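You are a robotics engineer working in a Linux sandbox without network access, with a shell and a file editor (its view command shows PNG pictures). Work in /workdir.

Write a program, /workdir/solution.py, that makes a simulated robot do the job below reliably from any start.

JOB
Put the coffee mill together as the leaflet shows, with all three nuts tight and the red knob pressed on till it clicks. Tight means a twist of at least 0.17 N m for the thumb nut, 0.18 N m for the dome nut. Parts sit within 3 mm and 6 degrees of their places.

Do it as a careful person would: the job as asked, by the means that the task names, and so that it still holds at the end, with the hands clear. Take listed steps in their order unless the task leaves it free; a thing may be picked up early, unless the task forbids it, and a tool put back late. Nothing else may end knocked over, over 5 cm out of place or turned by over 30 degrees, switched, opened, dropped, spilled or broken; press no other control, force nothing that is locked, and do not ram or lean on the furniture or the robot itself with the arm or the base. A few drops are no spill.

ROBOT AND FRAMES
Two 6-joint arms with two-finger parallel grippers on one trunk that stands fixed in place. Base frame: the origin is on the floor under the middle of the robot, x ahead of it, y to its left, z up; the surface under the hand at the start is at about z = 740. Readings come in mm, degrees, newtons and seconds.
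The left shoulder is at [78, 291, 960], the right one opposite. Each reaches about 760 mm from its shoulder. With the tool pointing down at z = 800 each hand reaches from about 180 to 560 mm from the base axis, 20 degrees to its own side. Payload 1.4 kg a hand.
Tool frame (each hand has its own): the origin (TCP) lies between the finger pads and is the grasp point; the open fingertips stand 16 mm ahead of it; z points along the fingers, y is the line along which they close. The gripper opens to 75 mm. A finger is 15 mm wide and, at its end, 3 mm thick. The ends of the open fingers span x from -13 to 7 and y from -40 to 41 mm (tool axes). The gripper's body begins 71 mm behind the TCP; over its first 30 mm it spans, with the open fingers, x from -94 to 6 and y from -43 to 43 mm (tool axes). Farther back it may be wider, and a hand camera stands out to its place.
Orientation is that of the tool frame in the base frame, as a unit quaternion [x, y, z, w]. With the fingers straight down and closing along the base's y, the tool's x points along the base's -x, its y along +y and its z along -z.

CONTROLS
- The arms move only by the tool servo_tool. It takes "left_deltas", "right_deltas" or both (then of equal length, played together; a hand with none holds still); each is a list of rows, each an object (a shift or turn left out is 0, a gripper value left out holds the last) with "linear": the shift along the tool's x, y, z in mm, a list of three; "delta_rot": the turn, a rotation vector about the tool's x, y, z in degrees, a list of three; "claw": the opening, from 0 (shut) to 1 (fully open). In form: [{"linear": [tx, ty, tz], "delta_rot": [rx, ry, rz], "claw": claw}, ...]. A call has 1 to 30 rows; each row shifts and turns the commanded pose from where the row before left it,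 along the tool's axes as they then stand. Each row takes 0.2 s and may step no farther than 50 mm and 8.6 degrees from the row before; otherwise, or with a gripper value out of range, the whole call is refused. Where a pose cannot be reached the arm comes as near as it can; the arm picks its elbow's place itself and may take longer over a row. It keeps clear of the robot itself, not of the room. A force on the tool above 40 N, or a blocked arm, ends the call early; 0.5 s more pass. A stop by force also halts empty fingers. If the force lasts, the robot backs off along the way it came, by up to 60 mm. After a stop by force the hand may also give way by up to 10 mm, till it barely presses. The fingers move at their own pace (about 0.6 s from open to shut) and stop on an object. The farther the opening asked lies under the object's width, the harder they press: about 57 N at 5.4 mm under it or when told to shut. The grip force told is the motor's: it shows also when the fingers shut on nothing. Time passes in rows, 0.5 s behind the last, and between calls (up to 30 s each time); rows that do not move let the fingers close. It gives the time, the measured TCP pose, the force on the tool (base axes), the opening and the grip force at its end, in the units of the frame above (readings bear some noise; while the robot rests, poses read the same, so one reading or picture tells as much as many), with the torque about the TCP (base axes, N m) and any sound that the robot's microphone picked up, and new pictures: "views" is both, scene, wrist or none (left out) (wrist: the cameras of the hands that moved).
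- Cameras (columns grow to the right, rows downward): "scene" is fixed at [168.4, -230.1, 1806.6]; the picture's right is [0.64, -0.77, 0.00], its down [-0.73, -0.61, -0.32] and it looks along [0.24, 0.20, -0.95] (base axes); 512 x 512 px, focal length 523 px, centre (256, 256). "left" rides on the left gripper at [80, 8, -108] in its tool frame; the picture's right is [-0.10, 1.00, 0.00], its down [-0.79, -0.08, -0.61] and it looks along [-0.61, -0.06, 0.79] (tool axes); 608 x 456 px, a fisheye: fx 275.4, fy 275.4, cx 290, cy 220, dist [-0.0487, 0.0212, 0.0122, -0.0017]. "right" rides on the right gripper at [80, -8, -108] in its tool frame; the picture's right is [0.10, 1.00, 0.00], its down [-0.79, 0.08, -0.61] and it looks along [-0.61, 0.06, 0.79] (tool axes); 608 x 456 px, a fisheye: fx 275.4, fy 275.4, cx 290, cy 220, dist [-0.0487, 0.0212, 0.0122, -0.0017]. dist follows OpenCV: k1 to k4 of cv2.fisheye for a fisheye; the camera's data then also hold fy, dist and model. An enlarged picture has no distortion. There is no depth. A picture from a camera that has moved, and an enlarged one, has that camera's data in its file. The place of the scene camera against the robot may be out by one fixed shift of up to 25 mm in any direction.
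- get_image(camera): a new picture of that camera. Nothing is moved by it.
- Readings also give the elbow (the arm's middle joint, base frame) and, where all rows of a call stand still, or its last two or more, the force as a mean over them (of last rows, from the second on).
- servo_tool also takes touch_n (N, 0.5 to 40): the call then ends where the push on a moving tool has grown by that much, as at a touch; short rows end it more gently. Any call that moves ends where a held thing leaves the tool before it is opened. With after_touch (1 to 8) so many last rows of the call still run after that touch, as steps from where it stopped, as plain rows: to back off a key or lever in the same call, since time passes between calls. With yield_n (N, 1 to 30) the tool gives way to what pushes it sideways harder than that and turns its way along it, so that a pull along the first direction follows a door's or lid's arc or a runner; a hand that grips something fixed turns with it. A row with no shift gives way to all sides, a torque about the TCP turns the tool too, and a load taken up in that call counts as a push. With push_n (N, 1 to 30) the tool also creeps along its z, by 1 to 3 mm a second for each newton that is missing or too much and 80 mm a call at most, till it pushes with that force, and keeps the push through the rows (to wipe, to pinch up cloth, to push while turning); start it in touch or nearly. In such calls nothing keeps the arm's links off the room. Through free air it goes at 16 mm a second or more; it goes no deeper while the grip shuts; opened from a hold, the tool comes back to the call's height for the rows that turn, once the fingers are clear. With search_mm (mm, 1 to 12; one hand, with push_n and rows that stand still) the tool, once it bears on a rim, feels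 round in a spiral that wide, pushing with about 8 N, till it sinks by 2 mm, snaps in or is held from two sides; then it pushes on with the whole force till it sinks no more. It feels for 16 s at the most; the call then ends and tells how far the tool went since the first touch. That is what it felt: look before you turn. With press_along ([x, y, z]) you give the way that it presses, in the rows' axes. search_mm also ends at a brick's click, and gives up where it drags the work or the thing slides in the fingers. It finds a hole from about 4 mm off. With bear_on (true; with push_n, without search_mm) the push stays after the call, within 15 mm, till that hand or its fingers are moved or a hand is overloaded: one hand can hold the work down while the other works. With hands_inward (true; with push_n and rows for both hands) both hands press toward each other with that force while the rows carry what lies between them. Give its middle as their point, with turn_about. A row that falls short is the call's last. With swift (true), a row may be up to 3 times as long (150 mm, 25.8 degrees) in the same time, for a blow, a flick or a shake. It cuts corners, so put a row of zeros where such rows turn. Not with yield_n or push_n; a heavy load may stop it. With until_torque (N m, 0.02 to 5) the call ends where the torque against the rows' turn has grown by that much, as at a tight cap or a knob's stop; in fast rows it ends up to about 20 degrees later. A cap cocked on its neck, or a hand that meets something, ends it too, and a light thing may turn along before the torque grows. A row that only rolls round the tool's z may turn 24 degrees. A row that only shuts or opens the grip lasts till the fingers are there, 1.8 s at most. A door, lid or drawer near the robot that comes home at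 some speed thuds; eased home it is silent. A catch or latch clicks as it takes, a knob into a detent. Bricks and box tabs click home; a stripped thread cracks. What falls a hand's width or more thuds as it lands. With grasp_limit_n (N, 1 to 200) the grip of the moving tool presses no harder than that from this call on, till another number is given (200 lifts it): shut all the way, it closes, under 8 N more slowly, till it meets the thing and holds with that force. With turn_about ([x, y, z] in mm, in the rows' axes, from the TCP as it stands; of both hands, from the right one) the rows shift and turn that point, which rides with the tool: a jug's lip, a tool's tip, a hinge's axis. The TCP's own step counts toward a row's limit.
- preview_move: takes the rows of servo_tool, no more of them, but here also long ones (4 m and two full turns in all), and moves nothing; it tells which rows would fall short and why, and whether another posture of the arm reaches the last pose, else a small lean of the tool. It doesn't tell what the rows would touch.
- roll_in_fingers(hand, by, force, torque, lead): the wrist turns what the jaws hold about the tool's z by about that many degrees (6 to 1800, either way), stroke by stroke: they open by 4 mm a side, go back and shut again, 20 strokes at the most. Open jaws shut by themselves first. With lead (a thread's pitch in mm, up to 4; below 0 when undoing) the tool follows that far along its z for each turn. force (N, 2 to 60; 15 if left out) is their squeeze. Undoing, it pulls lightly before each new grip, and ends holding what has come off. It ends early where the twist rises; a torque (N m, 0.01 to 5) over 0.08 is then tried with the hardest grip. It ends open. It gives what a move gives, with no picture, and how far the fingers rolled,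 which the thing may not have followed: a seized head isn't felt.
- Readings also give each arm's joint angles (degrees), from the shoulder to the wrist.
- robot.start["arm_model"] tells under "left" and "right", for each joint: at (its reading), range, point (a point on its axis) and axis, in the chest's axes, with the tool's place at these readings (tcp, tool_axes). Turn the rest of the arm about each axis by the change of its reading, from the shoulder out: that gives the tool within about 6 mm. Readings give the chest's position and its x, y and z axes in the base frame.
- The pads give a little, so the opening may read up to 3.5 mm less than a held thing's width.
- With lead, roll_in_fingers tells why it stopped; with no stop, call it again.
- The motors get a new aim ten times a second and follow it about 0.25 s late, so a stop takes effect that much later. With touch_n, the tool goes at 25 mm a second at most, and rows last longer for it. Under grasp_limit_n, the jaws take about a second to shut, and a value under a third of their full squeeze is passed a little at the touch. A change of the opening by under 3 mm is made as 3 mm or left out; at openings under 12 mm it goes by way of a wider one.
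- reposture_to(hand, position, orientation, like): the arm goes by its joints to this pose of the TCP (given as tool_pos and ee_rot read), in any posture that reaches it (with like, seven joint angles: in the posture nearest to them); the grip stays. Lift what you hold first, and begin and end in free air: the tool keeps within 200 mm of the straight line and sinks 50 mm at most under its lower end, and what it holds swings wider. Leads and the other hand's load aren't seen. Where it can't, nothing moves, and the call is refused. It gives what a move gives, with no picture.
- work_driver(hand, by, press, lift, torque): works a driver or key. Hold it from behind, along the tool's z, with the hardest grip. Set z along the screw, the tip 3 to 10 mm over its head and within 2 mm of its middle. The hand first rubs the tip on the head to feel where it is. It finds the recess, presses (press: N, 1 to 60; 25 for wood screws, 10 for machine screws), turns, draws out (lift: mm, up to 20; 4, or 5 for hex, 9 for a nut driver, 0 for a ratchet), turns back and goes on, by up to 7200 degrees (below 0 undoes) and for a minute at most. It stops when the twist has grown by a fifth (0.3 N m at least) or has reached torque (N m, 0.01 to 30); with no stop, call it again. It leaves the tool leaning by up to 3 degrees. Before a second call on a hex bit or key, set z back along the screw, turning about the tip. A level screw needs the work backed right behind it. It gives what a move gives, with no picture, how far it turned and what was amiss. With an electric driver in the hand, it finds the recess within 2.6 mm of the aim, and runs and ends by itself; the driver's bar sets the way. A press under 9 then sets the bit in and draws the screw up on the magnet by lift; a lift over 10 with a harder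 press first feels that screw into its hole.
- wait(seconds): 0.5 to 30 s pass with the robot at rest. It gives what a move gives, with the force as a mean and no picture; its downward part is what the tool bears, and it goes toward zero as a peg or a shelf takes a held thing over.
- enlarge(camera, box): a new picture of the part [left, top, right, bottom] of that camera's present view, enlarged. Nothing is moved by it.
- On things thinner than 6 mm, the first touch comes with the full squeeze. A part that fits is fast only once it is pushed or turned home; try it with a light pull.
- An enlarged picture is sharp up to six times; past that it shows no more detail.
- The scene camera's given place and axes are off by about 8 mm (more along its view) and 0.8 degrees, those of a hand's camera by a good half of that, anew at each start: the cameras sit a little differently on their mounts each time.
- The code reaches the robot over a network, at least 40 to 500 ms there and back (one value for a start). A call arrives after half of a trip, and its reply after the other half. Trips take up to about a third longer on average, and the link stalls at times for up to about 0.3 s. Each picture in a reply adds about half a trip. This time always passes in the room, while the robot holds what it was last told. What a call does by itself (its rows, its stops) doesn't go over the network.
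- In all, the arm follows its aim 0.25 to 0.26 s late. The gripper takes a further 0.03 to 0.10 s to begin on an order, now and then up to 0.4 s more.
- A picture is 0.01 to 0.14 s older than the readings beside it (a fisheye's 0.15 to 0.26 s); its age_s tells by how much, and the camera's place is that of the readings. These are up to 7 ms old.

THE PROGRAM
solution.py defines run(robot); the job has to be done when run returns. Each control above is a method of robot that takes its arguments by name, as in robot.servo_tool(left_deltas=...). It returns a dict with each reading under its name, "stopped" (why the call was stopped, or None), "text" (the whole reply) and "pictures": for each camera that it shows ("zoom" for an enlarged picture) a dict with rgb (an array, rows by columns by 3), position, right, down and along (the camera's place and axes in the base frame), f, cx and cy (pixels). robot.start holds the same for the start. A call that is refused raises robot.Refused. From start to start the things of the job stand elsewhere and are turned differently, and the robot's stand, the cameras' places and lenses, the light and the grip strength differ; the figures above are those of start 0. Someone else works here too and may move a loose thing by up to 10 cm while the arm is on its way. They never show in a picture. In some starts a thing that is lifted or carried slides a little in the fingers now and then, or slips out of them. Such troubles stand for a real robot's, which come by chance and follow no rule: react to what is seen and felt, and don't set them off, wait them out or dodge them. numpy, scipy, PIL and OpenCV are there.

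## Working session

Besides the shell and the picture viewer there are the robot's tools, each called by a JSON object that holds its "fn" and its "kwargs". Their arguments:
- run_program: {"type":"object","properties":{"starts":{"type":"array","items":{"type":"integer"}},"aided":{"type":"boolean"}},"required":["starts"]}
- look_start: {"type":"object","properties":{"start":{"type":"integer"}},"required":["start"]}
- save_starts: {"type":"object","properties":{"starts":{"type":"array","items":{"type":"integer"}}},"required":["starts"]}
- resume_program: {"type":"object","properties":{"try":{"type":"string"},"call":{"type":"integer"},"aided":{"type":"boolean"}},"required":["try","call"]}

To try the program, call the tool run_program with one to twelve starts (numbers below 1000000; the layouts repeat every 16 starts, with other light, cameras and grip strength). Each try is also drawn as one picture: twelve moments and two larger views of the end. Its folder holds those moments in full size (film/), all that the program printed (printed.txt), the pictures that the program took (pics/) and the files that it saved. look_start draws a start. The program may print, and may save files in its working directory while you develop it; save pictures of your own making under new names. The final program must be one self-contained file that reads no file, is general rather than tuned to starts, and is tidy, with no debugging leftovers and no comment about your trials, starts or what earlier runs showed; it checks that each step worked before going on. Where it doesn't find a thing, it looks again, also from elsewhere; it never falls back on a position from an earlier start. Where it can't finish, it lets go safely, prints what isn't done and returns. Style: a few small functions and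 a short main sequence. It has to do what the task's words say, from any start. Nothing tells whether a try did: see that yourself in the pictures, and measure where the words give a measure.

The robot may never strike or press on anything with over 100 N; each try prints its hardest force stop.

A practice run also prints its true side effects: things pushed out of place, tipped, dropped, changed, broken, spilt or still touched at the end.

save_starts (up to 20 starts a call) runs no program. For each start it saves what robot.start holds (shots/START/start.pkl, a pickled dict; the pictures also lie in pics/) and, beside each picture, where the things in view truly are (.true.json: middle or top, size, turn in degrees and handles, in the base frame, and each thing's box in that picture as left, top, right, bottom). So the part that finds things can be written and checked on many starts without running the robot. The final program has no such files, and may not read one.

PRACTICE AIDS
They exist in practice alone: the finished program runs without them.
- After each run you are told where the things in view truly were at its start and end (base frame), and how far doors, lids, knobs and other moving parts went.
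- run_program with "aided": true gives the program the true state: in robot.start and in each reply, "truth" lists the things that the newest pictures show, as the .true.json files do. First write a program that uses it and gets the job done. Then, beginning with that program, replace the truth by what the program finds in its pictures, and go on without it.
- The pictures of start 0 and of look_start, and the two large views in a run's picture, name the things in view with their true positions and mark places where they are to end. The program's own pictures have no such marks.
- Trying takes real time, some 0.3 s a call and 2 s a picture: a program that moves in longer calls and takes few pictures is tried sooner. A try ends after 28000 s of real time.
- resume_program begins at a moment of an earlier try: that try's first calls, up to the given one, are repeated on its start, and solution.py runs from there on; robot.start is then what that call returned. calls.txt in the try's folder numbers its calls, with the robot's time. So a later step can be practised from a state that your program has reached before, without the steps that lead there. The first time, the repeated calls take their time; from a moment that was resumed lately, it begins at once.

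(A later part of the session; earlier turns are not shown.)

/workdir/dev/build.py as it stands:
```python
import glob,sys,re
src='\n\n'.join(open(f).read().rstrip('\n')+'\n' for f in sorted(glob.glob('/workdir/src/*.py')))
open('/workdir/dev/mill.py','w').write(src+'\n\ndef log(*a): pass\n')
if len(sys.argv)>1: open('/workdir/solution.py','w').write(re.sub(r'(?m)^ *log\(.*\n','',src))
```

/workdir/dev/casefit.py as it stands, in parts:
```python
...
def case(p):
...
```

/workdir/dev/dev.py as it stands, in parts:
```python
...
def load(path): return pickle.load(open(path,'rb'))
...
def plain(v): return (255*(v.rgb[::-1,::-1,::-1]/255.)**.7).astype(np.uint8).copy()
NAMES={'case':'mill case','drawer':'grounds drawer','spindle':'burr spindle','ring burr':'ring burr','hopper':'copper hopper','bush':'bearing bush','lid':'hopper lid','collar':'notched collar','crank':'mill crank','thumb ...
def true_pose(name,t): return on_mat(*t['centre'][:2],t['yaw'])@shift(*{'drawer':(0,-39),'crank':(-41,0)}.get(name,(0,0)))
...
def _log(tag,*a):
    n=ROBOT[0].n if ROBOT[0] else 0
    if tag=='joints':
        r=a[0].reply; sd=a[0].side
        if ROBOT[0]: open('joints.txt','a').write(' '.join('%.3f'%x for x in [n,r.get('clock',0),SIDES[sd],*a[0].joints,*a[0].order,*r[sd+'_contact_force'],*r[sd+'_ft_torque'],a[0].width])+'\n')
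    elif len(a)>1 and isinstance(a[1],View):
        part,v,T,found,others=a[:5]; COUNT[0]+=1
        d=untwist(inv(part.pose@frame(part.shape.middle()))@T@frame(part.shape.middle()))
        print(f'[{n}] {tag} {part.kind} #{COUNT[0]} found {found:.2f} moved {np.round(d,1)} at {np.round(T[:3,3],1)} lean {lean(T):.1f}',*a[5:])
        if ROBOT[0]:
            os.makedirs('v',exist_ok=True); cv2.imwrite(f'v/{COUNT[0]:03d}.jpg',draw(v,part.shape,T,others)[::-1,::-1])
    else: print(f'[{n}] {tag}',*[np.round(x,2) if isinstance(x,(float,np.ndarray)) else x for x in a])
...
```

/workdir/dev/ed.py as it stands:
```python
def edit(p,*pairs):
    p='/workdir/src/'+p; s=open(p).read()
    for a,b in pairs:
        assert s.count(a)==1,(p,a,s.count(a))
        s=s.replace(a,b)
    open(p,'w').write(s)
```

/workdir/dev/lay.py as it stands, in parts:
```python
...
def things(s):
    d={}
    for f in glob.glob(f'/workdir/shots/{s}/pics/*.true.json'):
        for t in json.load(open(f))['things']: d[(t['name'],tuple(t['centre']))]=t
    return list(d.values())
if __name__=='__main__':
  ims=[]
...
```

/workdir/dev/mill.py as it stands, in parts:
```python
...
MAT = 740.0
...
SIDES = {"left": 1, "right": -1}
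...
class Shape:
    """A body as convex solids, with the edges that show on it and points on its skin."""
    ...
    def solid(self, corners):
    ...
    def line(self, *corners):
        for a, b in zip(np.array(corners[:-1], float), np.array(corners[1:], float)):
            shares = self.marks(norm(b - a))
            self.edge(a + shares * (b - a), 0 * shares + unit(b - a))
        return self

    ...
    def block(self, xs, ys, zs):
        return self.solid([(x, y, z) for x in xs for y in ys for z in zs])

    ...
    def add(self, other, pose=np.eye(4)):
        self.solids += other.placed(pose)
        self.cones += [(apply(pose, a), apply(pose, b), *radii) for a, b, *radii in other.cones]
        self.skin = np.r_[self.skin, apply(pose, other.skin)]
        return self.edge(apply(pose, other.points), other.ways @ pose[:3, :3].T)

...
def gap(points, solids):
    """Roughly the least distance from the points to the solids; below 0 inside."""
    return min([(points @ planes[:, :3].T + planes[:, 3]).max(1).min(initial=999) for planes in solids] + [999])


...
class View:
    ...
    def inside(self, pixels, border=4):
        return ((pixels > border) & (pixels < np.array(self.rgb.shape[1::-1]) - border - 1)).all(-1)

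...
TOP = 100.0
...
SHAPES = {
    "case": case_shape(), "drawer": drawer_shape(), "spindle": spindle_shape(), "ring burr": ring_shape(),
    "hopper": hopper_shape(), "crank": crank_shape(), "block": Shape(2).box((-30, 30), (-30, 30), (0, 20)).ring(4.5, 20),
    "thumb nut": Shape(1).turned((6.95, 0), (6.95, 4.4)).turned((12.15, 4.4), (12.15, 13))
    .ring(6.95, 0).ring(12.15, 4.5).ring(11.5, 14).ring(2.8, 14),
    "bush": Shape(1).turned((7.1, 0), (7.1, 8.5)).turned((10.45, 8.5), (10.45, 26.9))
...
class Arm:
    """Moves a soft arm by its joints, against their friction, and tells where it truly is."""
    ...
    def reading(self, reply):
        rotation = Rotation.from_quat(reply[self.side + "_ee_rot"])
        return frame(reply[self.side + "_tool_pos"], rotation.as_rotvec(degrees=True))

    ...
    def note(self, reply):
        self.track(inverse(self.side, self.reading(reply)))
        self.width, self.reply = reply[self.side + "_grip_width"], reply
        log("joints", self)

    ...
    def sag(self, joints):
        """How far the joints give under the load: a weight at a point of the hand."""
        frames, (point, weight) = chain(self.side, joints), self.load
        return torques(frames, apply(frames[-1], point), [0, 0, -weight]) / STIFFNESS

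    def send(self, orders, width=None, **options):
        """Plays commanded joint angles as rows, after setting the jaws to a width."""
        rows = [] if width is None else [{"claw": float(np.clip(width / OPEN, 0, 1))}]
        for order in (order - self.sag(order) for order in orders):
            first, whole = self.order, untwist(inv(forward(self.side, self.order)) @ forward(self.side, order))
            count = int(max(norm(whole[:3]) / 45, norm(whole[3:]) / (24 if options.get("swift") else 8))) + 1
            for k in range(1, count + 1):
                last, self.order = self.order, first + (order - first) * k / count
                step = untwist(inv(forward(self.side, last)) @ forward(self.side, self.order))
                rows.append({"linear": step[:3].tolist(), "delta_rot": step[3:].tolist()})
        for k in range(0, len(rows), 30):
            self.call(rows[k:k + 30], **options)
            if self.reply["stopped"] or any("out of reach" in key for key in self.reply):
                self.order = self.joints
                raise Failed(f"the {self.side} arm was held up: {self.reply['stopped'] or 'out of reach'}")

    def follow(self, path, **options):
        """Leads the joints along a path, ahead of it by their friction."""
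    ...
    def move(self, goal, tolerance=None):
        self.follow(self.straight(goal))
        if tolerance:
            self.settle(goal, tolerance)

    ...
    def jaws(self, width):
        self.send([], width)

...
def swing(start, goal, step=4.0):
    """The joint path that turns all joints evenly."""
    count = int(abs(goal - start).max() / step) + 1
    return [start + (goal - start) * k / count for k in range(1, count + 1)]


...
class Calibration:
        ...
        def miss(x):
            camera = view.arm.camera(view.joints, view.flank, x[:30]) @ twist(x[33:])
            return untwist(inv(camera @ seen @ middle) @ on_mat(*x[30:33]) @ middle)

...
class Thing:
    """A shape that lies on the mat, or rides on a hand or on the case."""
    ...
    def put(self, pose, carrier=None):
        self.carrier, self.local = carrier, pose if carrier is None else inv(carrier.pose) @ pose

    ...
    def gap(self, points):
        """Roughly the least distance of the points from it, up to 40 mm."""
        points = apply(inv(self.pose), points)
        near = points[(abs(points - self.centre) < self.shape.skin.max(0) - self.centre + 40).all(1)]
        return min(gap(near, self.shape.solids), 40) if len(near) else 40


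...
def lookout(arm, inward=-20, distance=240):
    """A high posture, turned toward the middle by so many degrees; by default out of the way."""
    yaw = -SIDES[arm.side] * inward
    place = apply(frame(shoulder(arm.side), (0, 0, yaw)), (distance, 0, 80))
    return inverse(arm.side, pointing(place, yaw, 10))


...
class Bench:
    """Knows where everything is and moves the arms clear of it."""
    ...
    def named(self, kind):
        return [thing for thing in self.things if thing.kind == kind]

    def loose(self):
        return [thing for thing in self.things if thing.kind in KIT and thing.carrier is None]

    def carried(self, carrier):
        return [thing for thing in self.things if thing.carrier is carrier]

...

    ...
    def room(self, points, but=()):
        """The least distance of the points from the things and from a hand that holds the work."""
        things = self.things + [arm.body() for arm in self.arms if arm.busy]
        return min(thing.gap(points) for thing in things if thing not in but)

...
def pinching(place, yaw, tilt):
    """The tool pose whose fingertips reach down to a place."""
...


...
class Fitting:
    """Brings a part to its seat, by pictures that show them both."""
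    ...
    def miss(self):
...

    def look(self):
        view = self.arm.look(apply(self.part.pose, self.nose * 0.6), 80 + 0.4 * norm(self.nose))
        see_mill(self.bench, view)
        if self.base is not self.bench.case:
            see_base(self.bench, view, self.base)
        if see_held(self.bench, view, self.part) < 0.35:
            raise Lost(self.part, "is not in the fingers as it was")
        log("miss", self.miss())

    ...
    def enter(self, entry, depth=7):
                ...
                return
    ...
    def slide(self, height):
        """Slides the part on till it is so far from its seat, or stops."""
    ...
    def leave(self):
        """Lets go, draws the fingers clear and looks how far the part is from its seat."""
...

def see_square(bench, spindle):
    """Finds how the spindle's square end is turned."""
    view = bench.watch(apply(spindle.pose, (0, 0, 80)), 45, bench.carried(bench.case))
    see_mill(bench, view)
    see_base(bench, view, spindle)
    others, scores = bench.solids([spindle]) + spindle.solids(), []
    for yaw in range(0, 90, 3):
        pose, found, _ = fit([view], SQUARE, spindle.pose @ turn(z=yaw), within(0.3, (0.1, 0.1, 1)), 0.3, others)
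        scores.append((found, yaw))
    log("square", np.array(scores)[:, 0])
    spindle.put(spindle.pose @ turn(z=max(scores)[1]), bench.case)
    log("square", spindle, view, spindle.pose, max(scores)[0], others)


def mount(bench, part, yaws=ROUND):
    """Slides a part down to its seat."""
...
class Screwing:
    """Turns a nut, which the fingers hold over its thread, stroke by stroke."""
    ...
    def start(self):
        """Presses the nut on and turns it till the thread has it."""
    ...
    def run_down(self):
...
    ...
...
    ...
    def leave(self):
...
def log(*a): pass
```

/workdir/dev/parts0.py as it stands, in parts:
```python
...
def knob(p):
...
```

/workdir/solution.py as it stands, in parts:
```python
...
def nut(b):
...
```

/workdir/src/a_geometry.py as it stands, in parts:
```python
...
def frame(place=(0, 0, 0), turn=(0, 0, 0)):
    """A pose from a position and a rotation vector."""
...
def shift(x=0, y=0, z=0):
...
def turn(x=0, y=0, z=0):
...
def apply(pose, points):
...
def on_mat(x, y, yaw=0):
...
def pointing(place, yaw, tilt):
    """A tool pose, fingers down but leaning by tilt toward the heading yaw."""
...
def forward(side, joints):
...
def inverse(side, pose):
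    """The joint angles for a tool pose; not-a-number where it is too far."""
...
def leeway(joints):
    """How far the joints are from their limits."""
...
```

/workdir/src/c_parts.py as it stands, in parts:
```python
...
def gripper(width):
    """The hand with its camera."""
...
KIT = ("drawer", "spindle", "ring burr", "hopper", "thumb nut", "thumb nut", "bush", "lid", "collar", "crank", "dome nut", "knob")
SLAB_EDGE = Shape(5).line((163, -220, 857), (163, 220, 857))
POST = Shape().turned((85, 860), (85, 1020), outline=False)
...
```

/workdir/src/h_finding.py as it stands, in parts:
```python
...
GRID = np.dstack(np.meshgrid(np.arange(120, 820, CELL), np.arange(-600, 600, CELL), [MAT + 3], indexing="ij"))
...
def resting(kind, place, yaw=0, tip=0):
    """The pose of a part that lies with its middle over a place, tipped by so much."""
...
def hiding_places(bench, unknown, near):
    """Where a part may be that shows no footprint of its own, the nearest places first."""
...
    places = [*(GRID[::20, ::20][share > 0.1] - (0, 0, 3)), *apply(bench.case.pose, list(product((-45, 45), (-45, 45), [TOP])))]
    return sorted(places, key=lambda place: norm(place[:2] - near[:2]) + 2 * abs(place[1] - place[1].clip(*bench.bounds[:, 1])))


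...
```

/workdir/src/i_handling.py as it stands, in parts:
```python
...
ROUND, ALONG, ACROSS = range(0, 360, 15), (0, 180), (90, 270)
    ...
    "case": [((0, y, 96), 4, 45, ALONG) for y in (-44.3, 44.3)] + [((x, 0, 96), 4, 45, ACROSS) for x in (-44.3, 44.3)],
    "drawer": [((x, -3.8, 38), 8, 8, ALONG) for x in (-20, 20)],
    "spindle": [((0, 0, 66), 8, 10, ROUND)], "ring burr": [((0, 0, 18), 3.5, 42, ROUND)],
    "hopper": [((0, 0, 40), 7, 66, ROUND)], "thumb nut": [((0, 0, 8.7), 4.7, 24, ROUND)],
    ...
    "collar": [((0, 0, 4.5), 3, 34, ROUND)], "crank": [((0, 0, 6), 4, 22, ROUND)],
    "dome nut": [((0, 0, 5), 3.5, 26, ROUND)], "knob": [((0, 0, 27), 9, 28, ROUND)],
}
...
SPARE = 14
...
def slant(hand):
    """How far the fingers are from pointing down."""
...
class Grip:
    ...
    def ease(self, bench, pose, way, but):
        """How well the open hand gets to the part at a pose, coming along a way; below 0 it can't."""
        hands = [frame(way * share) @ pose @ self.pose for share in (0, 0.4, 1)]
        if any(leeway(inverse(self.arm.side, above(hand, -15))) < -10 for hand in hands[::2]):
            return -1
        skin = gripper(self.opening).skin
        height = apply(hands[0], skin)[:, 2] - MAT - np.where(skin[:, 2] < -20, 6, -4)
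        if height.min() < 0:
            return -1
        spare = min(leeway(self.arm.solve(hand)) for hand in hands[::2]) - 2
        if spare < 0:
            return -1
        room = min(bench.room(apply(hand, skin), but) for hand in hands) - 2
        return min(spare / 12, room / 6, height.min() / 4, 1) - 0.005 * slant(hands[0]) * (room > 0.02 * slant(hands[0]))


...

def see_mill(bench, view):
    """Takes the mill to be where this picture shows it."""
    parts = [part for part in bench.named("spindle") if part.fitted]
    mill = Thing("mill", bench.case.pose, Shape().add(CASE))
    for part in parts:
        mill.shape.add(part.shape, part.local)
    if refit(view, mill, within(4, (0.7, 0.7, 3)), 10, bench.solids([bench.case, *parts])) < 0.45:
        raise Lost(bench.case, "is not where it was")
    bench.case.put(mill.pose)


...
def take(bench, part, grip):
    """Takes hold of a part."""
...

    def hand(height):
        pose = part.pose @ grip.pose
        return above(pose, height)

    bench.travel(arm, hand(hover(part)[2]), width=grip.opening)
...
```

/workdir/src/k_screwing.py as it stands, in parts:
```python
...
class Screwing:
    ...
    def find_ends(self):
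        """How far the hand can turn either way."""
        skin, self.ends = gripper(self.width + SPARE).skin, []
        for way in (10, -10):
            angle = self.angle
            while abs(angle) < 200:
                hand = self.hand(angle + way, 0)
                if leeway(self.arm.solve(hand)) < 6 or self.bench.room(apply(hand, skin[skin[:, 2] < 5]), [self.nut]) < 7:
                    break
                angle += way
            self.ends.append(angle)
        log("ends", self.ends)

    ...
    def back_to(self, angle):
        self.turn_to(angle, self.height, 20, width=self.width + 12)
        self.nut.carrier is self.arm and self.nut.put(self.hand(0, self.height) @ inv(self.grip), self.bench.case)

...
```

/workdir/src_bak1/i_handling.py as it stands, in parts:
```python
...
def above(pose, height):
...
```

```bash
        """Turns the nut with a light grip till it sinks no more."""
        per_stroke = PITCHES[self.nut.kind] * (self.ends[0] - self.ends[1]) / 360
        for _ in range(12):
            self.back_to(self.ends[0])
            self.arm.resync()
            self.see_nut()
            if self.height < 0.5:
                return
            for stroke in range(int(np.clip(self.height / per_stroke, 1, 4))):
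                stroke and self.back_to(self.ends[0])
                self.turn_to(self.ends[1], self.height, width=self.width - 2.5)
                self.height = max(0, self.height - per_stroke)
                log("stroke", self.twist(), self.arm.width, self.arm.reply[self.arm.side + "_finger_force"], self.fitting.bench.case.pose[:2, 3], self.arm.way(self.hand(self.angle, self.height), (0, 0, 0), 1))

    def tighten(self):
        """Turns the nut slowly with a firm grip till it resists enough."""
        for _ in range(8):
            self.arm.settle(self.hand(self.angle, self.height), 1)
            self.arm.jaws(0)
            while self.angle > self.ends[1] + 25:
                self.turn_to(self.angle - 25, self.height, 5)
                log("firm", self.twist())
                if self.twist() > TIGHT + 0.06:
                    return
            self.back_to(self.ends[0])
        raise Failed(f"the {self.nut.kind} does not get tight")

    def leave(self):
        self.arm.relax()
        self.arm.jaws(self.width + SPARE)
        self.see_nut()
        self.arm.move(above(self.arm.pose, 30))


def screw_thumb_nut(bench, nut):
    studs = [(48, 48), (-48, -48)]
    free = [stud for stud in studs if all(norm(other.local[:2, 3] - stud) > 9 for other in bench.named("thumb nut") if other.fitted)]
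    stud = min(free, key=lambda stud: norm(apply(bench.case.pose, (*stud, 0)) - nut.middle()))
    screwing = Screwing(Fitting(bench, nut, ROUND, stud, 4))
    screwing.start()
    screwing.run_down()
    screwing.tighten()
    screwing.leave()
    nut.fitted = True
E
python - <<'E'
import sys; sys.path.insert(0,'/workdir/dev')
from ed import edit
edit('c_parts.py',('''def ring_shape():''','''SQUARE = Shape(0.5).box((-3.3, 3.3), (-3.3, 3.3), (93, 103.6))


def ring_shape():'''))
edit('f_world.py',('self.things, self.bounds = [self.case, self.trunk], None','self.things, self.bounds, self.reserved = [self.case, self.trunk], None, np.zeros(GRID.shape[:2], bool)'))
edit('j_fitting.py',('SPINDLE_TIP = 192\n','SPINDLE_TIP, DRAWER_LEFT_OUT = 192, 46\n'))
E
cat > l_case.py <<'E'
# ---------------------------------------------------------------- the case and its drawer

STUDS = np.array([(48, 48, TOP), (-48, -48, TOP)])


def handy(case):
    """Tells whether upright hands can turn all three nuts when the case stands so."""
    def serves(side, stud):
        out = stud[:2] - shoulder(side)[:2]
        return 250 < norm(out) < 425 and abs(wrap(heading(stud - case[:3, 3]) - heading(out))) < 125

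    return (min(norm(case[:2, 3] - shoulder(side)[:2]) for side in SIDES) < 375
            and all(any(serves(side, stud) for side in SIDES) for stud in apply(case, STUDS)))


def drawer_fits(bench, case):
    """Tells whether a hand can slide the drawer in when the case stands so."""
    fixed = [thing for thing in bench.things if thing.kind not in SHAPES]
    for arm, x, yaw, tilt in product(bench.arms, (-20, 20), ALONG, (0, 16)):
        hands = [case @ pinching((x, y, z), yaw, tilt) for y, z in ((-190, 45), (-190, 80), (-90, 30))]
        if all(leeway(inverse(arm.side, hand)) > 0 and leeway(arm.solve(hand)) > 8 for hand in hands):
            if all(thing.gap(apply(hand, gripper(22).skin)) > 15 for thing in fixed for hand in hands):
                return True
    return False


def zone(start, goal, lane):
    """Points all over the ground that the case needs on its way, and the drawer before it."""
    square = [(x, y, 0) for x, y in product(np.linspace(-70, 70, 15), repeat=2)]
    points = [apply(between(start, goal, share), square) for share in np.linspace(0, 1, 9)]
    return np.vstack(points + [apply(goal, list(product(range(-48, 49, 8), range(-205, -70, 8), [0])))] * lane)


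def stand_for(bench, lane):
    """The pose for the case that takes the least rearranging: with a lane for the drawer, or handy for the nuts."""
    now, options = level(bench.case.pose), []
    now[2, 3] = MAT
    x, y, yaw = *now[:2, 3], heading(now[:3, 0])
    for dx, dy, by in product(range(-260, 141, 20), range(-160, 161, 20), range(-180, 180, 15)):
        effort = (np.hypot(dx, dy) / 250 + abs(by) / 150 + 1) * any((dx, dy, by))
        case = on_mat(x + dx, y + dy, yaw + by)
        if 250 < x + dx < 600 and (lane or handy(case)):
            options.append((effort + (0 if handy(case) else 1.2 + norm(case[:2, 3] - (300, 0)) / 250), case))
    things = [thing for thing in bench.things if thing.carrier is None and thing not in (bench.case, bench.trunk)]
    costs = np.array([{"spindle": 2.5, "drawer": 1.5}.get(thing.kind, 1) if thing.kind in KIT else 99 for thing in things])
    marks = np.array([footprint(thing.skin()[thing.skin()[:, 2] < MAT + 120], 12) for thing in things] + [~bench.inside(-5)])
    best = (50, None, [])
    for effort, case in sorted(options, key=lambda option: option[0]):
        if effort < best[0]:
            *blocking, outside = marks[(slice(None), *cells(zone(now, case, lane)))].any(1)
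            stays = np.allclose(case, now, atol=0.01)
            if stays:
                *blocking, outside = marks[(slice(None), *cells(zone(now, case, lane)[9 * 225:]))].any(1)
            cost = effort + costs @ blocking + 99 * outside
            if cost < best[0] and (not lane or drawer_fits(bench, case)):
                best = (cost, None if stays else case, [thing for thing, blocks in zip(things, blocking) if blocks])
    if best[0] == 50:
        raise Failed("there is no good place for the case")
    return best[1:]


def skim(bench, goal):
    """Carries the case toward a pose, just over the mat, as far as one grip serves."""
    case = bench.case
    pairs = rated(bench, case, case.pose, grips(bench, case, case.pose, TILTS[:6]))
    for share in (1, 0.7, 0.5, 0.3):
        stop = between(level(case.pose), goal, share)
        halfway = between(level(case.pose), goal, share / 2)
        plan = choose(bench, case, [pair for pair in pairs if pair[1].ease(bench, halfway, hover(case), [case]) > 0], [stop], hover(case))
        if plan:
            break
    else:
        raise Failed("no grip serves for the case")
    grip, arm = plan[0], plan[0].arm
    log("skim", arm.side, share, slant(grip.pose), grip.pose[:3, 3], stop[:2, 3], heading(stop[:3, 0]))
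    take(bench, case, grip)
    start = level(case.pose)
    arm.move(above(start @ inv(case.local), 14))
    steps = int(norm(untwist(inv(start) @ stop) / (10, 10, 10, 4, 4, 4))) + 1
    arm.follow([arm.solve(above(between(start, stop, k / steps) @ inv(case.local), 14)) for k in range(1, steps + 1)])
    log("skimmed", untwist(inv(stop) @ case.pose))
    arm.move(above(stop @ inv(case.local), 1))
    let_go(arm, case, hover(case))
    find_case(bench, arm.look(case.middle(), 140))


def find_case(bench, view):
    pose, found, _ = see_case(view, bench.case.pose, bench.solids([bench.case]))
    log("case", bench.case, view, pose, found, [])
    if found < 0.5:
        raise Lost(bench.case, "is not where it was")
    bench.case.put(pose)


def stand_case(bench, lane):
    """Clears the ground that is needed and moves the case, if it does not stand well."""
    goal, blocking = stand_for(bench, lane)
    stand = bench.case.pose if goal is None else goal
    log("stand", stand[:2, 3], heading(stand[:3, 0]), goal is None, [thing.kind for thing in blocking])
    middle = footprint(zone(stand, stand if handy(stand) else frame((300, 0, MAT), (0, 0, heading(stand[:3, 0]))), False), 15)
    bench.reserved = footprint(zone(level(bench.case.pose), stand, lane), 15) | middle
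    for part in sorted(blocking, key=lambda part: -norm(part.middle() - bench.case.middle())):
        carry(bench, part, shifting(bench, part, part.middle()))
    for _ in range(0 if goal is None else 4):
        skim(bench, goal)
        if norm(untwist(inv(goal) @ bench.case.pose)[[0, 1, 5]]) < 12:
            break


def push_home(fitting):
    """Pushes the drawer in by its pull, with the shut fingers."""
    arm, drawer = fitting.arm, fitting.part
    yaw = heading((inv(drawer.pose) @ arm.pose)[:3, 1]) - 90
    tilt = slant(arm.pose) * np.sign(np.cos(np.radians(heading(arm.pose[:3, 2]) - heading(arm.pose[:3, 1]) + 90)))
    fingers = about((0, -29.5, 19), (10, 0, 0)) @ pinching((0, -29.5, 19), yaw, tilt)

    def hand(out, up=0):
        return fitting.base.pose @ fitting.seat @ shift(0, -out, up - 1.8) @ fingers

    out = fitting.miss()[2] + 9
    arm.follow(arm.straight(hand(out, 40)), width=0)
    arm.move(hand(out), 1.5)
    arm.follow(arm.straight(hand(-3), step=6))
    log("pushed", untwist(inv(hand(0)) @ arm.pose), arm.reply[arm.side + "_contact_force"])
    arm.move(hand(10))
    arm.follow(arm.straight(hand(20, 45)), width=OPEN)
    drawer.put(fitting.base.pose @ fitting.seat @ shift(z=-1.8), fitting.bench.case)


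def insert_drawer(bench, drawer):
    stand_case(bench, True)
    fitting = Fitting(bench, drawer, [0], (0, -62))
    fitting.enter(fitting.entries[0], 16)
    fitting.look()
    fitting.slide(DRAWER_LEFT_OUT)
    fitting.look()
    fitting.leave()
    for _ in range(3):
        push_home(fitting)
        if fitting.check()[2] < 1.5:
            drawer.fitted = True
            return
    raise Failed("the drawer does not go home")
E
python - <<'E'
import sys; sys.path.insert(0,'/workdir/dev')
from ed import edit
edit('f_world.py',('''    def other(self, arm):''','''    def inside(self, margin):
        """The cells that lie on the mat by this margin."""
        return (abs(GRID[..., :2] - self.bounds.mean(0)) < np.ptp(self.bounds, axis=0) / 2 - margin).all(2)

    def other(self, arm):'''))
edit('h_finding.py',
('''    inside = (abs(GRID[..., :2] - bench.bounds.mean(0)) < np.ptp(bench.bounds, axis=0) / 2 + (0, 150)).all(2)
    share = cv2.blur((unknown & inside).astype''','''    share = cv2.blur((unknown & bench.inside((0, -150))).astype'''),
('''    on_the_mat = (abs(GRID[..., :2] - bench.bounds.mean(0)) < np.ptp(bench.bounds, axis=0) / 2 - 5).all(2)
''',''),('spots(unknown(), on_the_mat)','spots(unknown(), bench.inside(5))'))
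edit('i_handling.py',('''    inside = (abs(GRID[..., :2] - bench.bounds.mean(0)) < np.ptp(bench.bounds, axis=0) / 2).all(2)
''',''),('~taken & inside &','~taken & bench.inside(0) &'))
E
cd ../dev; cat > t.py <<'E'
from dev import *
for S in (7,15,12,5):
    c,views,sp,zooms,mat,bare=load(f'/workdir/runs/014_start{S}/cal.pkl'); c.publish()
    b=Bench(c.arms,c.pose); t0=time.time()
    bare=bare_mat(b,views); note_surroundings(b,views,bare); print(time.time()-t0, c.state[18:21],c.state[48:51],c.pose[:2,3])
    unk=~bare&~footprint(b.case.skin(),5); print(len(spots(unk,b.inside(5))),len(hiding_places(b,unk,b.case.middle())))
    print([round(fit(views,SLAB_EDGE,shift(x),within((9,.1,.1),.01),4)[1],2) for x in range(-30,31,10)])
E
python t.py
```

```text
Traceback (most recent call last):
  File "/workdir/dev/t.py", line 5, in <module>
    bare=bare_mat(b,views); note_surroundings(b,views,bare); print(time.time()-t0, c.state[18:21],c.state[48:51],c.pose[:2,3])
                            ~~~~~~~~~~~~~~~~~^^^^^^^^^^^^^^
  File "/workdir/dev/mill.py", line 1052, in note_surroundings
    bench.trunk.put(max((fit(views, SLAB_EDGE, shift(x), within((9, 0.1, 0.1), 0.01), 4) for x in range(-30, 31, 10)),
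                    ~~~^^^^^^^^^^^^^^^^^^^^^^^^^^^^^^^^^^^^^^^^^^^^^^^^^^^^^^^^^^^^^^^^^^^^^^^^^^^^^^^^^^^^^^^^^^^^^^^
  File "/workdir/dev/mill.py", line 1052, in <genexpr>
    bench.trunk.put(max((fit(views, SLAB_EDGE, shift(x), within((9, 0.1, 0.1), 0.01), 4) for x in range(-30, 31, 10)),
                         ~~~^^^^^^^^^^^^^^^^^^^^^^^^^^^^^^^^^^^^^^^^^^^^^^^^^^^^^^^^^^^^
  File "/workdir/dev/mill.py", line 386, in fit
    middle, prior = frame(shape.middle()), pose if prior is None else prior
                          ~~~~~~~~~~~~^^
  File "/workdir/dev/mill.py", line 233, in middle
    return (self.skin.min(0) + self.skin.max(0)) / 2
            ~~~~~~~~~~~~~^^^
ValueError: zero-size array to reduction operation minimum which has no identity
```

```bash
cd /workdir/dev; python - <<'E'
from ed import edit
edit('c_parts.py',('SLAB_EDGE = Shape(5).line((163, -220, 857), (163, 220, 857))','SLAB_EDGE = Shape(5).block((150, 163), (-220, 220), (845, 857)).line((163, -220, 857), (163, 220, 857))'))
E
python t.py
```

```text
[0] surroundings [ 137.5 -300.   672.5  342.5] [480.  15.] -21.28
0.8148126602172852 [-1.89  0.94 -1.69] [ 1.9  -0.94 -2.27] [339.92  -2.44]
20 195
[np.float64(0.8), np.float64(0.8), np.float64(0.08), np.float64(0.26), np.float64(0.12), np.float64(0.21), np.float64(0.12)]
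[0] surroundings [ 262.5 -350.   817.5  295. ] [644.71 -17.51] 10.8
0.7271647453308105 [ 4.98  1.21 -1.52] [-4.98 -1.2  -3.39] [544.1  -31.69]
21 164
[np.float64(0.03), np.float64(0.02), np.float64(0.02), np.float64(0.86), np.float64(0.86), np.float64(0.05), np.float64(0.3)]
[0] surroundings [ 187.5 -352.5  770.   290. ] [582.5 -40. ] -15.95
0.8146767616271973 [-3.17  0.52 -1.83] [ 3.17 -0.52 -2.3 ] [479.04 -26.73]
16 192
[np.float64(0.01), np.float64(0.77), np.float64(0.78), np.float64(0.44), np.float64(0.49), np.float64(0.25), np.float64(0.12)]
[0] surroundings [ 160.  -440.   752.5  205. ] [ 557.5 -125. ] 5.22
0.7742195129394531 [ 4.85  3.33 -2.46] [-4.82 -3.34 -2.16] [455.96 -97.53]
25 198
[np.float64(0.02), np.float64(0.03), np.float64(0.02), np.float64(0.7), np.float64(0.69), np.float64(0.28), np.float64(0.28)]
```

```bash
cd /workdir/dev; python - <<'E'
from ed import edit
edit('i_handling.py',('''        return min(spare / 12, room / 6, height.min() / 4, 1) - 0.005 * slant(hands[0]) * (room > 0.02 * slant(hands[0]))
''','''        return np.clip(min(spare / 12, room / 6, height.min() / 4), 0, 1) ** 0.5 * (1 - slant(hands[0]) / 100)
'''),('coming along a way; below 0 it can\'t."""','coming along a way; at 0 it can\'t."""'),
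('''            return -1
        skin = gripper(self.opening).skin
''','''            return 0
        skin = gripper(self.opening).skin
'''),('''        if height.min() < 0:
            return -1
''','''        if height.min() < 0:
            return 0
'''),('''        if spare < 0:
            return -1
''','''        if spare < 0:
            return 0
'''),
('''    def hand(height):
        pose = part.pose @ grip.pose
        return above(pose, height)
''','''    def hand(height):
        return above(part.pose @ grip.pose, height)
'''))
edit('h_finding.py',('''    share = cv2.blur((unknown & bench.inside((0, -150))).astype(np.float32), (21, 21))[::20, ::20]
    places = [*(GRID[::20, ::20][share > 0.1] - (0, 0, 3)), *apply(bench.case.pose, list(product((-45, 45), (-45, 45), [TOP])))]
''','''    share = cv2.blur((unknown & bench.inside((0, -150))).astype(np.float32), (21, 21))[20::20, ::20]
    places = [place - (0, 0, 3) for place in GRID[20::20, ::20][share > 0.1] if bench.room(place[None], bench.named("kerb")) > 6]
    places += [*apply(bench.case.pose, [(45, -45, TOP), (-45, 45, TOP)])]
'''))
E
cat > ../src/m_crank.py <<'E'
# ---------------------------------------------------------------- the crank, its nut and its knob

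def screw_dome_nut(bench, nut):
    screwing = Screwing(Fitting(bench, nut, ROUND, steepest=4))
    screwing.start()
    screwing.run_down()
    screwing.tighten()
    screwing.leave()
    nut.fitted = True


def press_knob(bench, knob):
    fitting = Fitting(bench, knob, ROUND, (82, 0), 20)
    arm = fitting.arm
    fitting.enter(fitting.entries[0])
    fitting.slide(0)
    for force in (5, 10, 15, 20, 25, 30):
        arm.load = (arm.load[0], -force)
        arm.move(fitting.hand(0))
        log("press", force, fitting.miss(), arm.reply[arm.side + "_contact_force"], "click" in arm.reply["text"])
        if "click" in arm.reply["text"]:
            break
    fitting.leave()
    knob.fitted = True
E
cat > ../src/z_main.py <<'E'
# ---------------------------------------------------------------- the job

STEPS = (
    ("drawer", insert_drawer),
    ("spindle", lambda bench, spindle: stand_case(bench, False) or mount(bench, spindle)),
    ("ring burr", lambda bench, ring: mount(bench, ring, (0, 180))),
    ("hopper", lambda bench, hopper: mount(bench, hopper, (45, 225))),
    ("thumb nut", screw_thumb_nut),
    ("thumb nut", screw_thumb_nut),
    ("bush", mount),
    ("lid", mount),
    ("collar", mount),
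    ("crank", mount_crank),
    ("dome nut", screw_dome_nut),
    ("knob", press_knob),
)
E
cat > mock.py <<'E'
"""kinematic mock: checks the planning logic on the saved layouts"""
import os; os.environ['OMP_NUM_THREADS']=os.environ['OPENBLAS_NUM_THREADS']='1'
from dev import *
import dev, lay
class Mock:
    def __init__(s,S):
        s.start=load(f'/workdir/shots/{S}/start.pkl'); s.r=dict(s.start); s.r['text']='click'; s.r['stopped']=None; s.t=0; s.expect=0; s.b=None; s.hits=set()
        s.T={k:frame(s.start[k+'_tool_pos'],Rotation.from_quat(s.start[k+'_ee_rot']).as_rotvec(degrees=True)) for k in SIDES}
    def reply(s):
        for k in SIDES:
            T=s.T[k]; a=[a for a in s.b.arms if a.side==k][0]; q=inverse(k,T); T=forward(k,q+a.sag(q)) if a.load[1] else T
            s.r[k+'_tool_pos']=T[:3,3]; s.r[k+'_ee_rot']=Rotation.from_matrix(T[:3,:3]).as_quat(); s.r[k+'_ft_torque']=[0,0,.4]
        return dict(s.r)
    def reposture_to(s,**k): s.t+=1.5; return s.reply()
    def servo_tool(s,**k):
        s.t+=.7
        for side in SIDES:
            a=[a for a in s.b.arms if a.side==side][0]
            for row in k.get(side+'_deltas',[]):
                s.t+=.2
                if 'claw' in row: s.r[side+'_grip_width']=max(row['claw']*75,s.expect if row['claw']*75<s.expect else 0)
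                if 'linear' in row:
                    s.T[side]=s.T[side]@frame(row['linear'],row['delta_rot']); q=inverse(side,s.T[side])
                    if leeway(q)<0: s.hits.add(('LIMIT',side))
                    elif CHECK:
                        q=q+a.sag(q); H=a.hand(q); load=s.b.carried(a); P=apply(H,gripper(round(s.r[side+'_grip_width'])).skin)
                        for t in s.b.things:
                            if t in load: continue
                            g=t.gap(P)
                            if g<-1.5 and not(t.kind in('thumb nut','dome nut','drawer') and t.carrier): s.hits.add(('hand',t.kind,round(g)))
                            for l in load:
                                if t.carrier is None and t is not s.b.case and t.gap(apply(H@l.local,l.shape.skin))<0: s.hits.add((l.kind,t.kind))
        return s.reply()
CHECK=len(sys.argv)>2
def layout(S,arms,robot):
    ts=lay.things(S); back={v:k for k,v in NAMES.items()}
    t=[t for t in ts if t['name']=='mill case'][0]; b=Bench(arms,true_pose('case',t)); robot.b=b
    LY=frame((0,0,12.9),(0,78,0))@shift(z=-20)
    for t in ts:
        k=back.get(t['name'])
        if k=='knob': b.things.append(Thing(k,resting(k,(*t['centre'][:2],MAT),t['yaw']+90,78)))
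        elif k and k!='case': b.things.append(Thing(k,true_pose(k,t)))
        elif t['name']=='spindle rest': b.things.append(Thing('block',true_pose('b',t)))
    mid={0:0,1:0,2:25,3:-150,4:-100,5:-125,6:75,7:25,8:-75,9:25,10:25,11:-50,12:-25,13:50,14:25,15:-25}[S]
    far=max(t.skin()[:,0].max() for t in b.things if t.kind in SHAPES and t.kind in('case','block'))
    lf=[t for t in ts if 'leaflet' in t['name']]; fx=lf[0]['centre'][0]-96 if lf else far+45
    b.things.append(Thing('leaflet',on_mat(fx,mid),Shape().solid([(x,y,z) for x,z in((0,0),(-4,8),(130,268),(195,0)) for y in(-215,215)])))
    b.bounds=np.array([[max(150,fx-390),mid-325],[fx+190,mid+325]])
    b.things.append(Thing('kerb',on_mat(0,mid+325+165),Shape().block((100,800),(-150,150),(0,50))))
    return b
def go(S):
    robot=Mock(S); Arm.find_fingers=lambda s:None
    arms=[Arm(robot,s) for s in SIDES]; b=layout(S,arms,robot)
    def look(s,*a): robot.t+=.5
    Arm.look=look
    for n in('locate','see_mill','see_base','see_square','find_case'): setattr(mill,n,lambda *a:None)
    mill.see_held=lambda *a:1
    def check(s): s.part.put(s.hand(0)@s.part.local if 0 else s.part.pose,b.case); return s.miss()*0 if s.part.kind!='drawer' else s.miss()
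    Fitting.check=check
    def see_nut(s): s.nut.put(above(s.fitting.base.pose@s.fitting.seat,s.height),b.case)
    Screwing.see_nut=see_nut
    def take_(bench,part,grip): robot.expect=0; grip.arm.jaws(grip.opening); robot.expect=grip.width; take(bench,part,grip)
    mill.take=take_
    out=[]
    def lg(tag,*a):
        if tag=='stand': out.append(f'STAND{np.round(a[0]).astype(int)}{a[1]:.0f}{"=" if a[2] else ""}{a[3]}')
        if tag=='carry': out.append(f'carry:{a[0]}/{a[1][0]}{a[2]:.0f}>{a[3]:.0f}@{np.round(a[4][:2]).astype(int)}')
        if tag=='fetch': out.append(f'{a[0][:5]}/{a[1][0]}{a[2]:.0f}')
        if tag=='skim': out.append(f'skim/{a[0][0]}{a[2]:.0f}x{a[1]}')
        if tag=='ends': out.append(f'<{a[0][0]-a[0][1]}>')
        if tag=='route' and a[2]<-3: out.append(f'route!{a[2]:.0f}')
    mill.log=lg; t0=time.process_time()
    for a in arms: a.follow(swing(a.joints,lookout(a)))
    for kind,step in mill.STEPS:
        parts=[p for p in b.loose() if p.kind==kind]
        if not parts: out.append('no '+kind); continue
        try: step(b,parts[0])
        except Failed as e: out.append('!!'+str(e)); break
        if robot.hits: out.append('HIT'+str(sorted(robot.hits))); robot.hits=set()
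    print(S,' '.join(out),f'| sim {robot.t:.0f} cpu {time.process_time()-t0:.0f}',flush=True)
if __name__=='__main__':
    for S in eval(sys.argv[1]): go(S)
E
timeout 280 python mock.py [0] c & timeout 280 python mock.py [7] c; wait
```

```text
7 STAND[322  36]-38['collar'] carry:collar/r0>0@[ 355 -205] skim/l0x1 !!no grip serves for the drawer | sim 66 cpu 8
0 STAND[481  15]-86=['crank', 'thumb nut'] carry:crank/l0>0@[ 326 -120] carry:thumb nut/r0>0@[ 413 -112] drawe/l0 route!-7 HIT[('hand', 'case', -4), ('hand', 'crank', -3)] STAND[301 -25]-86[] skim/l8x1 spind/r16 HIT[('hand', 'case', -7), ('hand', 'case', -5), ('hand', 'case', -2)] ring /l16 HIT[('hand', 'case', -5), ('hand', 'case', -2)] hoppe/l16 thumb/r0 <80> thumb/r0 route!-21 <80> bush/r0 route!-4 HIT[('hand', 'hopper', -6)] lid/l16 HIT[('hand', 'lid', -2)] colla/r0 crank/r16 HIT[('hand', 'collar', -3)] dome /r0 route!-3 <210> carry:knob/r0>0@[ 363 -156] route!-7 carry:knob/r42>36@[ 362 -165] knob/r8 route!-5 | sim 780 cpu 58
```

```bash
cd /workdir/dev; cat > t.py <<'E'
from dev import *
hop=Thing('hopper',shift(z=100)@turn(z=45)); sp=Thing('spindle',shift(z=79)); 
for w in(24,30,34,38):
    sk=gripper(w).skin
    print(w,[round(min(hop.gap(P:=apply(pinching((48,48,106.5),45+a,0),sk[sk[:,2]<5])),sp.gap(P))) for a in range(0,181,10)])
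E
python t.py; grep -n ends ../runs/027*/log.txt
```

```text
24 [16, 16, 16, 16, 16, 12, 11, 9, 9, 9, 9, 6, 2, 0, -1, -3, -1, -4, 2]
30 [16, 16, 16, 16, 15, 11, 8, 6, 6, 6, 6, 4, 1, -4, -4, -4, -2, -2, 2]
34 [16, 16, 16, 16, 14, 10, 7, 5, 4, 5, 4, 3, 0, -4, -4, -4, -2, 0, 2]
38 [16, 16, 16, 16, 13, 9, 5, 4, 4, 4, 3, 0, -1, -4, -4, -4, -2, 1, 2]
1:[110] ends [50, -80]
```

```bash
cd /workdir/dev; python - <<'E'
from ed import edit
edit('i_handling.py',('''    "drawer": [((x, -3.8, 38), 8, 8, ALONG) for x in (-20, 20)],
''','''    "drawer": [((x, -3.8, 38), 8, 8, ALONG) for x in (-20, 20)] + [((x, 48, 31), 8, 5, ACROSS) for x in (-40.6, 40.6)]
    + [((0, 103, 31), 8, 5, ALONG)],
'''))
edit('k_screwing.py',('''        skin, self.ends = gripper(self.width + SPARE).skin, []
        for way in (10, -10):''','''        skin, self.ends = gripper(self.width + 10).skin, []
        for way in (5, -5):'''),('[self.nut]) < 7:','[self.nut]) < 6.5:'),('width=self.width + 12)','width=self.width + 10)'),('self.arm.jaws(self.width + SPARE)','self.arm.jaws(self.width + 10)'))
s=open('mock.py').read()
s=s.replace("    mill.take=take_\n","""    mill.take=take_
    if not hasattr(Fitting,'hand0'):
        Fitting.hand0=Fitting.hand; Fitting.hand=lambda s,h,*a,**k: s.hand0(max(h,0),*a,**k)
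""")
open('mock.py','w').write(s)
E
(timeout 560 python mock.py 'range(0,16,2)' c > /tmp/m0 &  timeout 560 python mock.py 'range(1,16,2)' c >/tmp/m1; wait); sort -n /tmp/m0 /tmp/m1
```

```text
0 STAND[481  15]-86=['crank', 'thumb nut'] carry:crank/l0>0@[ 326 -120] carry:thumb nut/r0>0@[ 413 -112] drawe/l0 route!-7 HIT[('hand', 'case', -4), ('hand', 'crank', -3)] STAND[301 -25]-86[] skim/l8x1 spind/r16 HIT[('hand', 'case', -7), ('hand', 'case', -5), ('hand', 'case', -2)] ring /l24 HIT[('hand', 'case', -5), ('hand', 'case', -2)] hoppe/l16 thumb/r0 <90> thumb/r0 route!-21 <95> bush/r0 route!-4 HIT[('hand', 'hopper', -4)] lid/l16 HIT[('hand', 'lid', -2)] colla/r0 crank/r16 HIT[('hand', 'collar', -3)] dome /r0 route!-6 <210> carry:knob/r0>0@[ 363 -156] route!-8 carry:knob/r42>36@[ 362 -165] knob/r8 route!-5 | sim 765 cpu 58
1 STAND[339 115]-21[] skim/l0x1 drawe/l8 HIT[('drawer', 'kerb'), ('hand', 'case', -5), ('hand', 'case', -4), ('hand', 'case', -3)] STAND[337 113]-21=[] spind/l16 ring /l16 HIT[('hand', 'case', -4), ('hand', 'case', -2), ('hand', 'ring burr', -2)] hoppe/l8 thumb/l0 <110> thumb/r0 <30> HIT[('hand', 'case', -2)] bush/r24 HIT[('hand', 'hopper', -5)] !!no grip serves for the lid | sim 487 cpu 32
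2 STAND[454  24]-83=['crank'] carry:crank/r0>0@[ 298 -178] drawe/l0 route!-4 HIT[('hand', 'case', -4)] STAND[314  44]-68[] skim/l8x1 spind/l0 HIT[('hand', 'case', -6), ('hand', 'case', -5)] ring /l16 route!-7 HIT[('hand', 'case', -4), ('hand', 'case', -2)] hoppe/l16 thumb/r0 <100> thumb/r0 <80> HIT[('hand', 'case', -2)] bush/l0 HIT[('hand', 'hopper', -4)] lid/l0 HIT[('hand', 'lid', -2)] colla/r16 crank/l0 HIT[('hand', 'collar', -3)] dome /r0 <45> carry:knob/r48>48@[426 178] route!-5 carry:knob/l24>54@[430 192] knob/l16 | sim 749 cpu 72
3 STAND[ 349 -130]106['dome nut'] carry:dome nut/l8>8@[317 -17] skim/r0x1 drawe/r0 route!-16 HIT[('case', 'thumb nut'), ('hand', 'case', -6), ('hand', 'case', -5), ('hand', 'case', -4)] STAND[ 340 -138]106=[] spind/r0 ring /l24 HIT[('hand', 'case', -6), ('hand', 'spindle', -2)] hoppe/r24 thumb/r0 <115> !!no grip serves for the thumb nut | sim 309 cpu 28
4 STAND[361 -83]77[] skim/r0x1 carry:drawer/l0>0@[303  85] drawe/r8 route!-14 !!the right arm can't reach there | sim 122 cpu 11
5 STAND[ 409 -167]-75['collar', 'crank'] carry:collar/r8>8@[232 -85] carry:crank/r0>0@[ 367 -363] skim/r0x1 drawe/r0 route!-9 HIT[('hand', 'case', -6), ('hand', 'case', -5), ('hand', 'case', -4), ('hand', 'case', -2)] STAND[ 398 -169]-75=[] spind/r0 ring /r16 route!-5 route!-12 HIT[('hand', 'case', -5)] hoppe/r16 thumb/r0 <110> thumb/r0 <55> bush/r0 HIT[('hand', 'hopper', -4)] lid/l40 HIT[('hand', 'hopper', -2)] colla/r8 crank/r0 HIT[('hand', 'collar', -2)] dome /r0 route!-4 <205> carry:knob/r24>54@[ 385 -390] route!-4 knob/r8 | sim 726 cpu 69
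6 STAND[330  90]-14['crank'] carry:crank/r0>0@[ 268 -195] skim/l0x1 drawe/l8 HIT[('hand', 'case', -5), ('hand', 'case', -4), ('hand', 'case', -2)] STAND[329  88]-14=[] spind/r8 ring /l24 HIT[('hand', 'case', -4), ('hand', 'case', -2)] hoppe/l8 thumb/r0 <0> !!the thumb nut does not get tight | sim 497 cpu 31
7 STAND[322  36]-38['collar'] carry:collar/r0>0@[ 355 -205] skim/l0x1 carry:drawer/l0>0@[237 172] route!-5 drawe/r16 route!-17 HIT[('hand', 'case', -7), ('hand', 'case', -6), ('hand', 'case', -5), ('hand', 'case', -4), ('hand', 'case', -3), ('hand', 'trunk', -10), ('hand', 'trunk', -4), ('hand', 'trunk', -2)] STAND[319  35]-38=[] spind/r8 ring /l16 HIT[('hand', 'case', -4), ('hand', 'case', -3)] hoppe/l16 thumb/r0 <50> thumb/l0 <110> HIT[('hand', 'case', -2)] bush/r8 HIT[('hand', 'hopper', -3)] lid/l0 HIT[('hand', 'lid', -2)] colla/r16 crank/r8 route!-8 HIT[('hand', 'collar', -3)] dome /r0 <40> carry:knob/r0>0@[ 359 -122] carry:knob/r42>36@[ 348 -135] knob/l16 | sim 827 cpu 67
8 STAND[410 -67]-178=['hopper'] carry:hopper/l0>0@[330 198] drawe/l0 HIT[('hand', 'case', -5), ('hand', 'case', -4)] STAND[350  73]-163[] skim/r0x1 spind/r8 HIT[('hand', 'case', -6), ('hand', 'case', -5), ('hand', 'case', -4)] ring /l24 HIT[('hand', 'case', -5), ('hand', 'case', -2)] hoppe/l16 thumb/r0 <0> !!the thumb nut does not get tight | sim 474 cpu 29
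9 STAND[489  29]16[] skim/l32x1 carry:drawer/l0>0@[319 151] drawe/r8 route!-10 HIT[('hand', 'case', -7), ('hand', 'case', -6), ('hand', 'case', -5), ('hand', 'case', -3)] STAND[400 172]31['hopper'] carry:hopper/l0>0@[332 295] skim/l9x1 spind/l0 route!-4 HIT[('hand', 'case', -6), ('hand', 'case', -5), ('hand', 'case', -4)] ring /l24 HIT[('hand', 'case', -5)] hoppe/l16 route!-7 thumb/r0 <0> !!the thumb nut does not get tight | sim 556 cpu 31
10 STAND[524   2]-86[] skim/l24x1 skim/l18x1 skim/l18x1 skim/l18x1 drawe/l0 route!-10 HIT[('hand', 'case', -8), ('hand', 'case', -7), ('hand', 'case', -6), ('hand', 'case', -5), ('hand', 'case', -4), ('hand', 'case', -3), ('hand', 'case', -2)] STAND[371 132]-145[] skim/l18x1 spind/l0 HIT[('hand', 'case', -8), ('hand', 'case', -5), ('hand', 'case', -4)] ring /l32 HIT[('hand', 'case', -5)] hoppe/l8 thumb/r0 <0> !!the thumb nut does not get tight | sim 531 cpu 21
12 STAND[334  56]11['ring burr'] carry:ring burr/r0>0@[ 320 -225] skim/r8x1 drawe/l8 route!-20 !!the left arm can't reach there | sim 117 cpu 10
14 STAND[315 -50]146[] skim/l0x1 drawe/l0 HIT[('hand', 'case', -6), ('hand', 'case', -5), ('hand', 'case', -4), ('hand', 'case', -2)] STAND[316 -44]146=[] spind/r0 ring /l16 HIT[('hand', 'case', -6), ('hand', 'case', -4)] hoppe/l16 thumb/r0 <40> thumb/r0 <110> HIT[('hand', 'case', -2)] bush/l8 HIT[('hand', 'hopper', -5)] lid/l48 colla/r0 !!no grip serves for the crank | sim 521 cpu 43/workdir/dev/mill.py:1676: RuntimeWarning: divide by zero encountered in scalar divide
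  for stroke in range(int(np.clip(self.height / per_stroke, 1, 4))):
/workdir/dev/mill.py:1676: RuntimeWarning: divide by zero encountered in scalar divide
  for stroke in range(int(np.clip(self.height / per_stroke, 1, 4))):
Traceback (most recent call last):
  File "/workdir/dev/mock.py", line 84, in <module>
    for S in eval(sys.argv[1]): go(S)
                                ~~^^^
  File "/workdir/dev/mock.py", line 79, in go
    try: step(b,parts[0])
         ~~~~^^^^^^^^^^^^
  File "/workdir/dev/mill.py", line 1844, in insert_drawer
    stand_case(bench, True)
    ~~~~~~~~~~^^^^^^^^^^^^^
  File "/workdir/dev/mill.py", line 1816, in stand_case
    carry(bench, part, shifting(bench, part, part.middle()))
                       ~~~~~~~~^^^^^^^^^^^^^^^^^^^^^^^^^^^^
  File "/workdir/dev/mill.py", line 1311, in shifting
    if plan:
       ^^^^
UnboundLocalError: cannot access local variable 'plan' where it is not associated with a value
```

```bash
cd /workdir/dev; cat > t.py <<'E'
from dev import *
for z in(865,945):
  for rel in(0,60,100):
    print(z,rel,[(r,round(leeway(inverse('left',pointing((60+r,300,z),rel,0))))) for r in range(170,480,20)])
print(inverse('left',pointing((60+430,300,865),0,0)),inverse('left',pointing((60+380,300,945),0,0)))
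E
python t.py
```

```text
865 0 [(170, 37), (190, 40), (210, 40), (230, 39), (250, 39), (270, 38), (290, 36), (310, 35), (330, 33), (350, 31), (370, 28), (390, 25), (410, 21), (430, 17), (450, 11), (470, 0)]
865 60 [(170, 34), (190, 37), (210, 40), (230, 40), (250, 39), (270, 39), (290, 38), (310, 36), (330, 35), (350, 33), (370, 31), (390, 28), (410, 25), (430, 22), (450, 17), (470, 11)]
865 100 [(170, 29), (190, 31), (210, 30), (230, 29), (250, 28), (270, 27), (290, 27), (310, 26), (330, 26), (350, 25), (370, 25), (390, 24), (410, 24), (430, 24), (450, 23), (470, 19)]
945 0 [(170, 19), (190, 20), (210, 20), (230, 21), (250, 20), (270, 20), (290, 19), (310, 18), (330, 16), (350, 14), (370, 11), (390, 8), (410, 3), (430, -3), (450, -99), (470, -99)]
945 60 [(170, 18), (190, 19), (210, 20), (230, 20), (250, 21), (270, 20), (290, 20), (310, 19), (330, 18), (350, 16), (370, 14), (390, 11), (410, 8), (430, 4), (450, -3), (470, -99)]
945 100 [(170, 16), (190, 17), (210, 19), (230, 20), (250, 20), (270, 21), (290, 20), (310, 20), (330, 19), (350, 18), (370, 17), (390, 15), (410, 12), (430, 10), (450, 6), (470, 0)]
[ 0.   50.21 58.92 70.86  0.    0.  ] [ 0.   35.14 66.49 78.38  0.    0.  ]
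```

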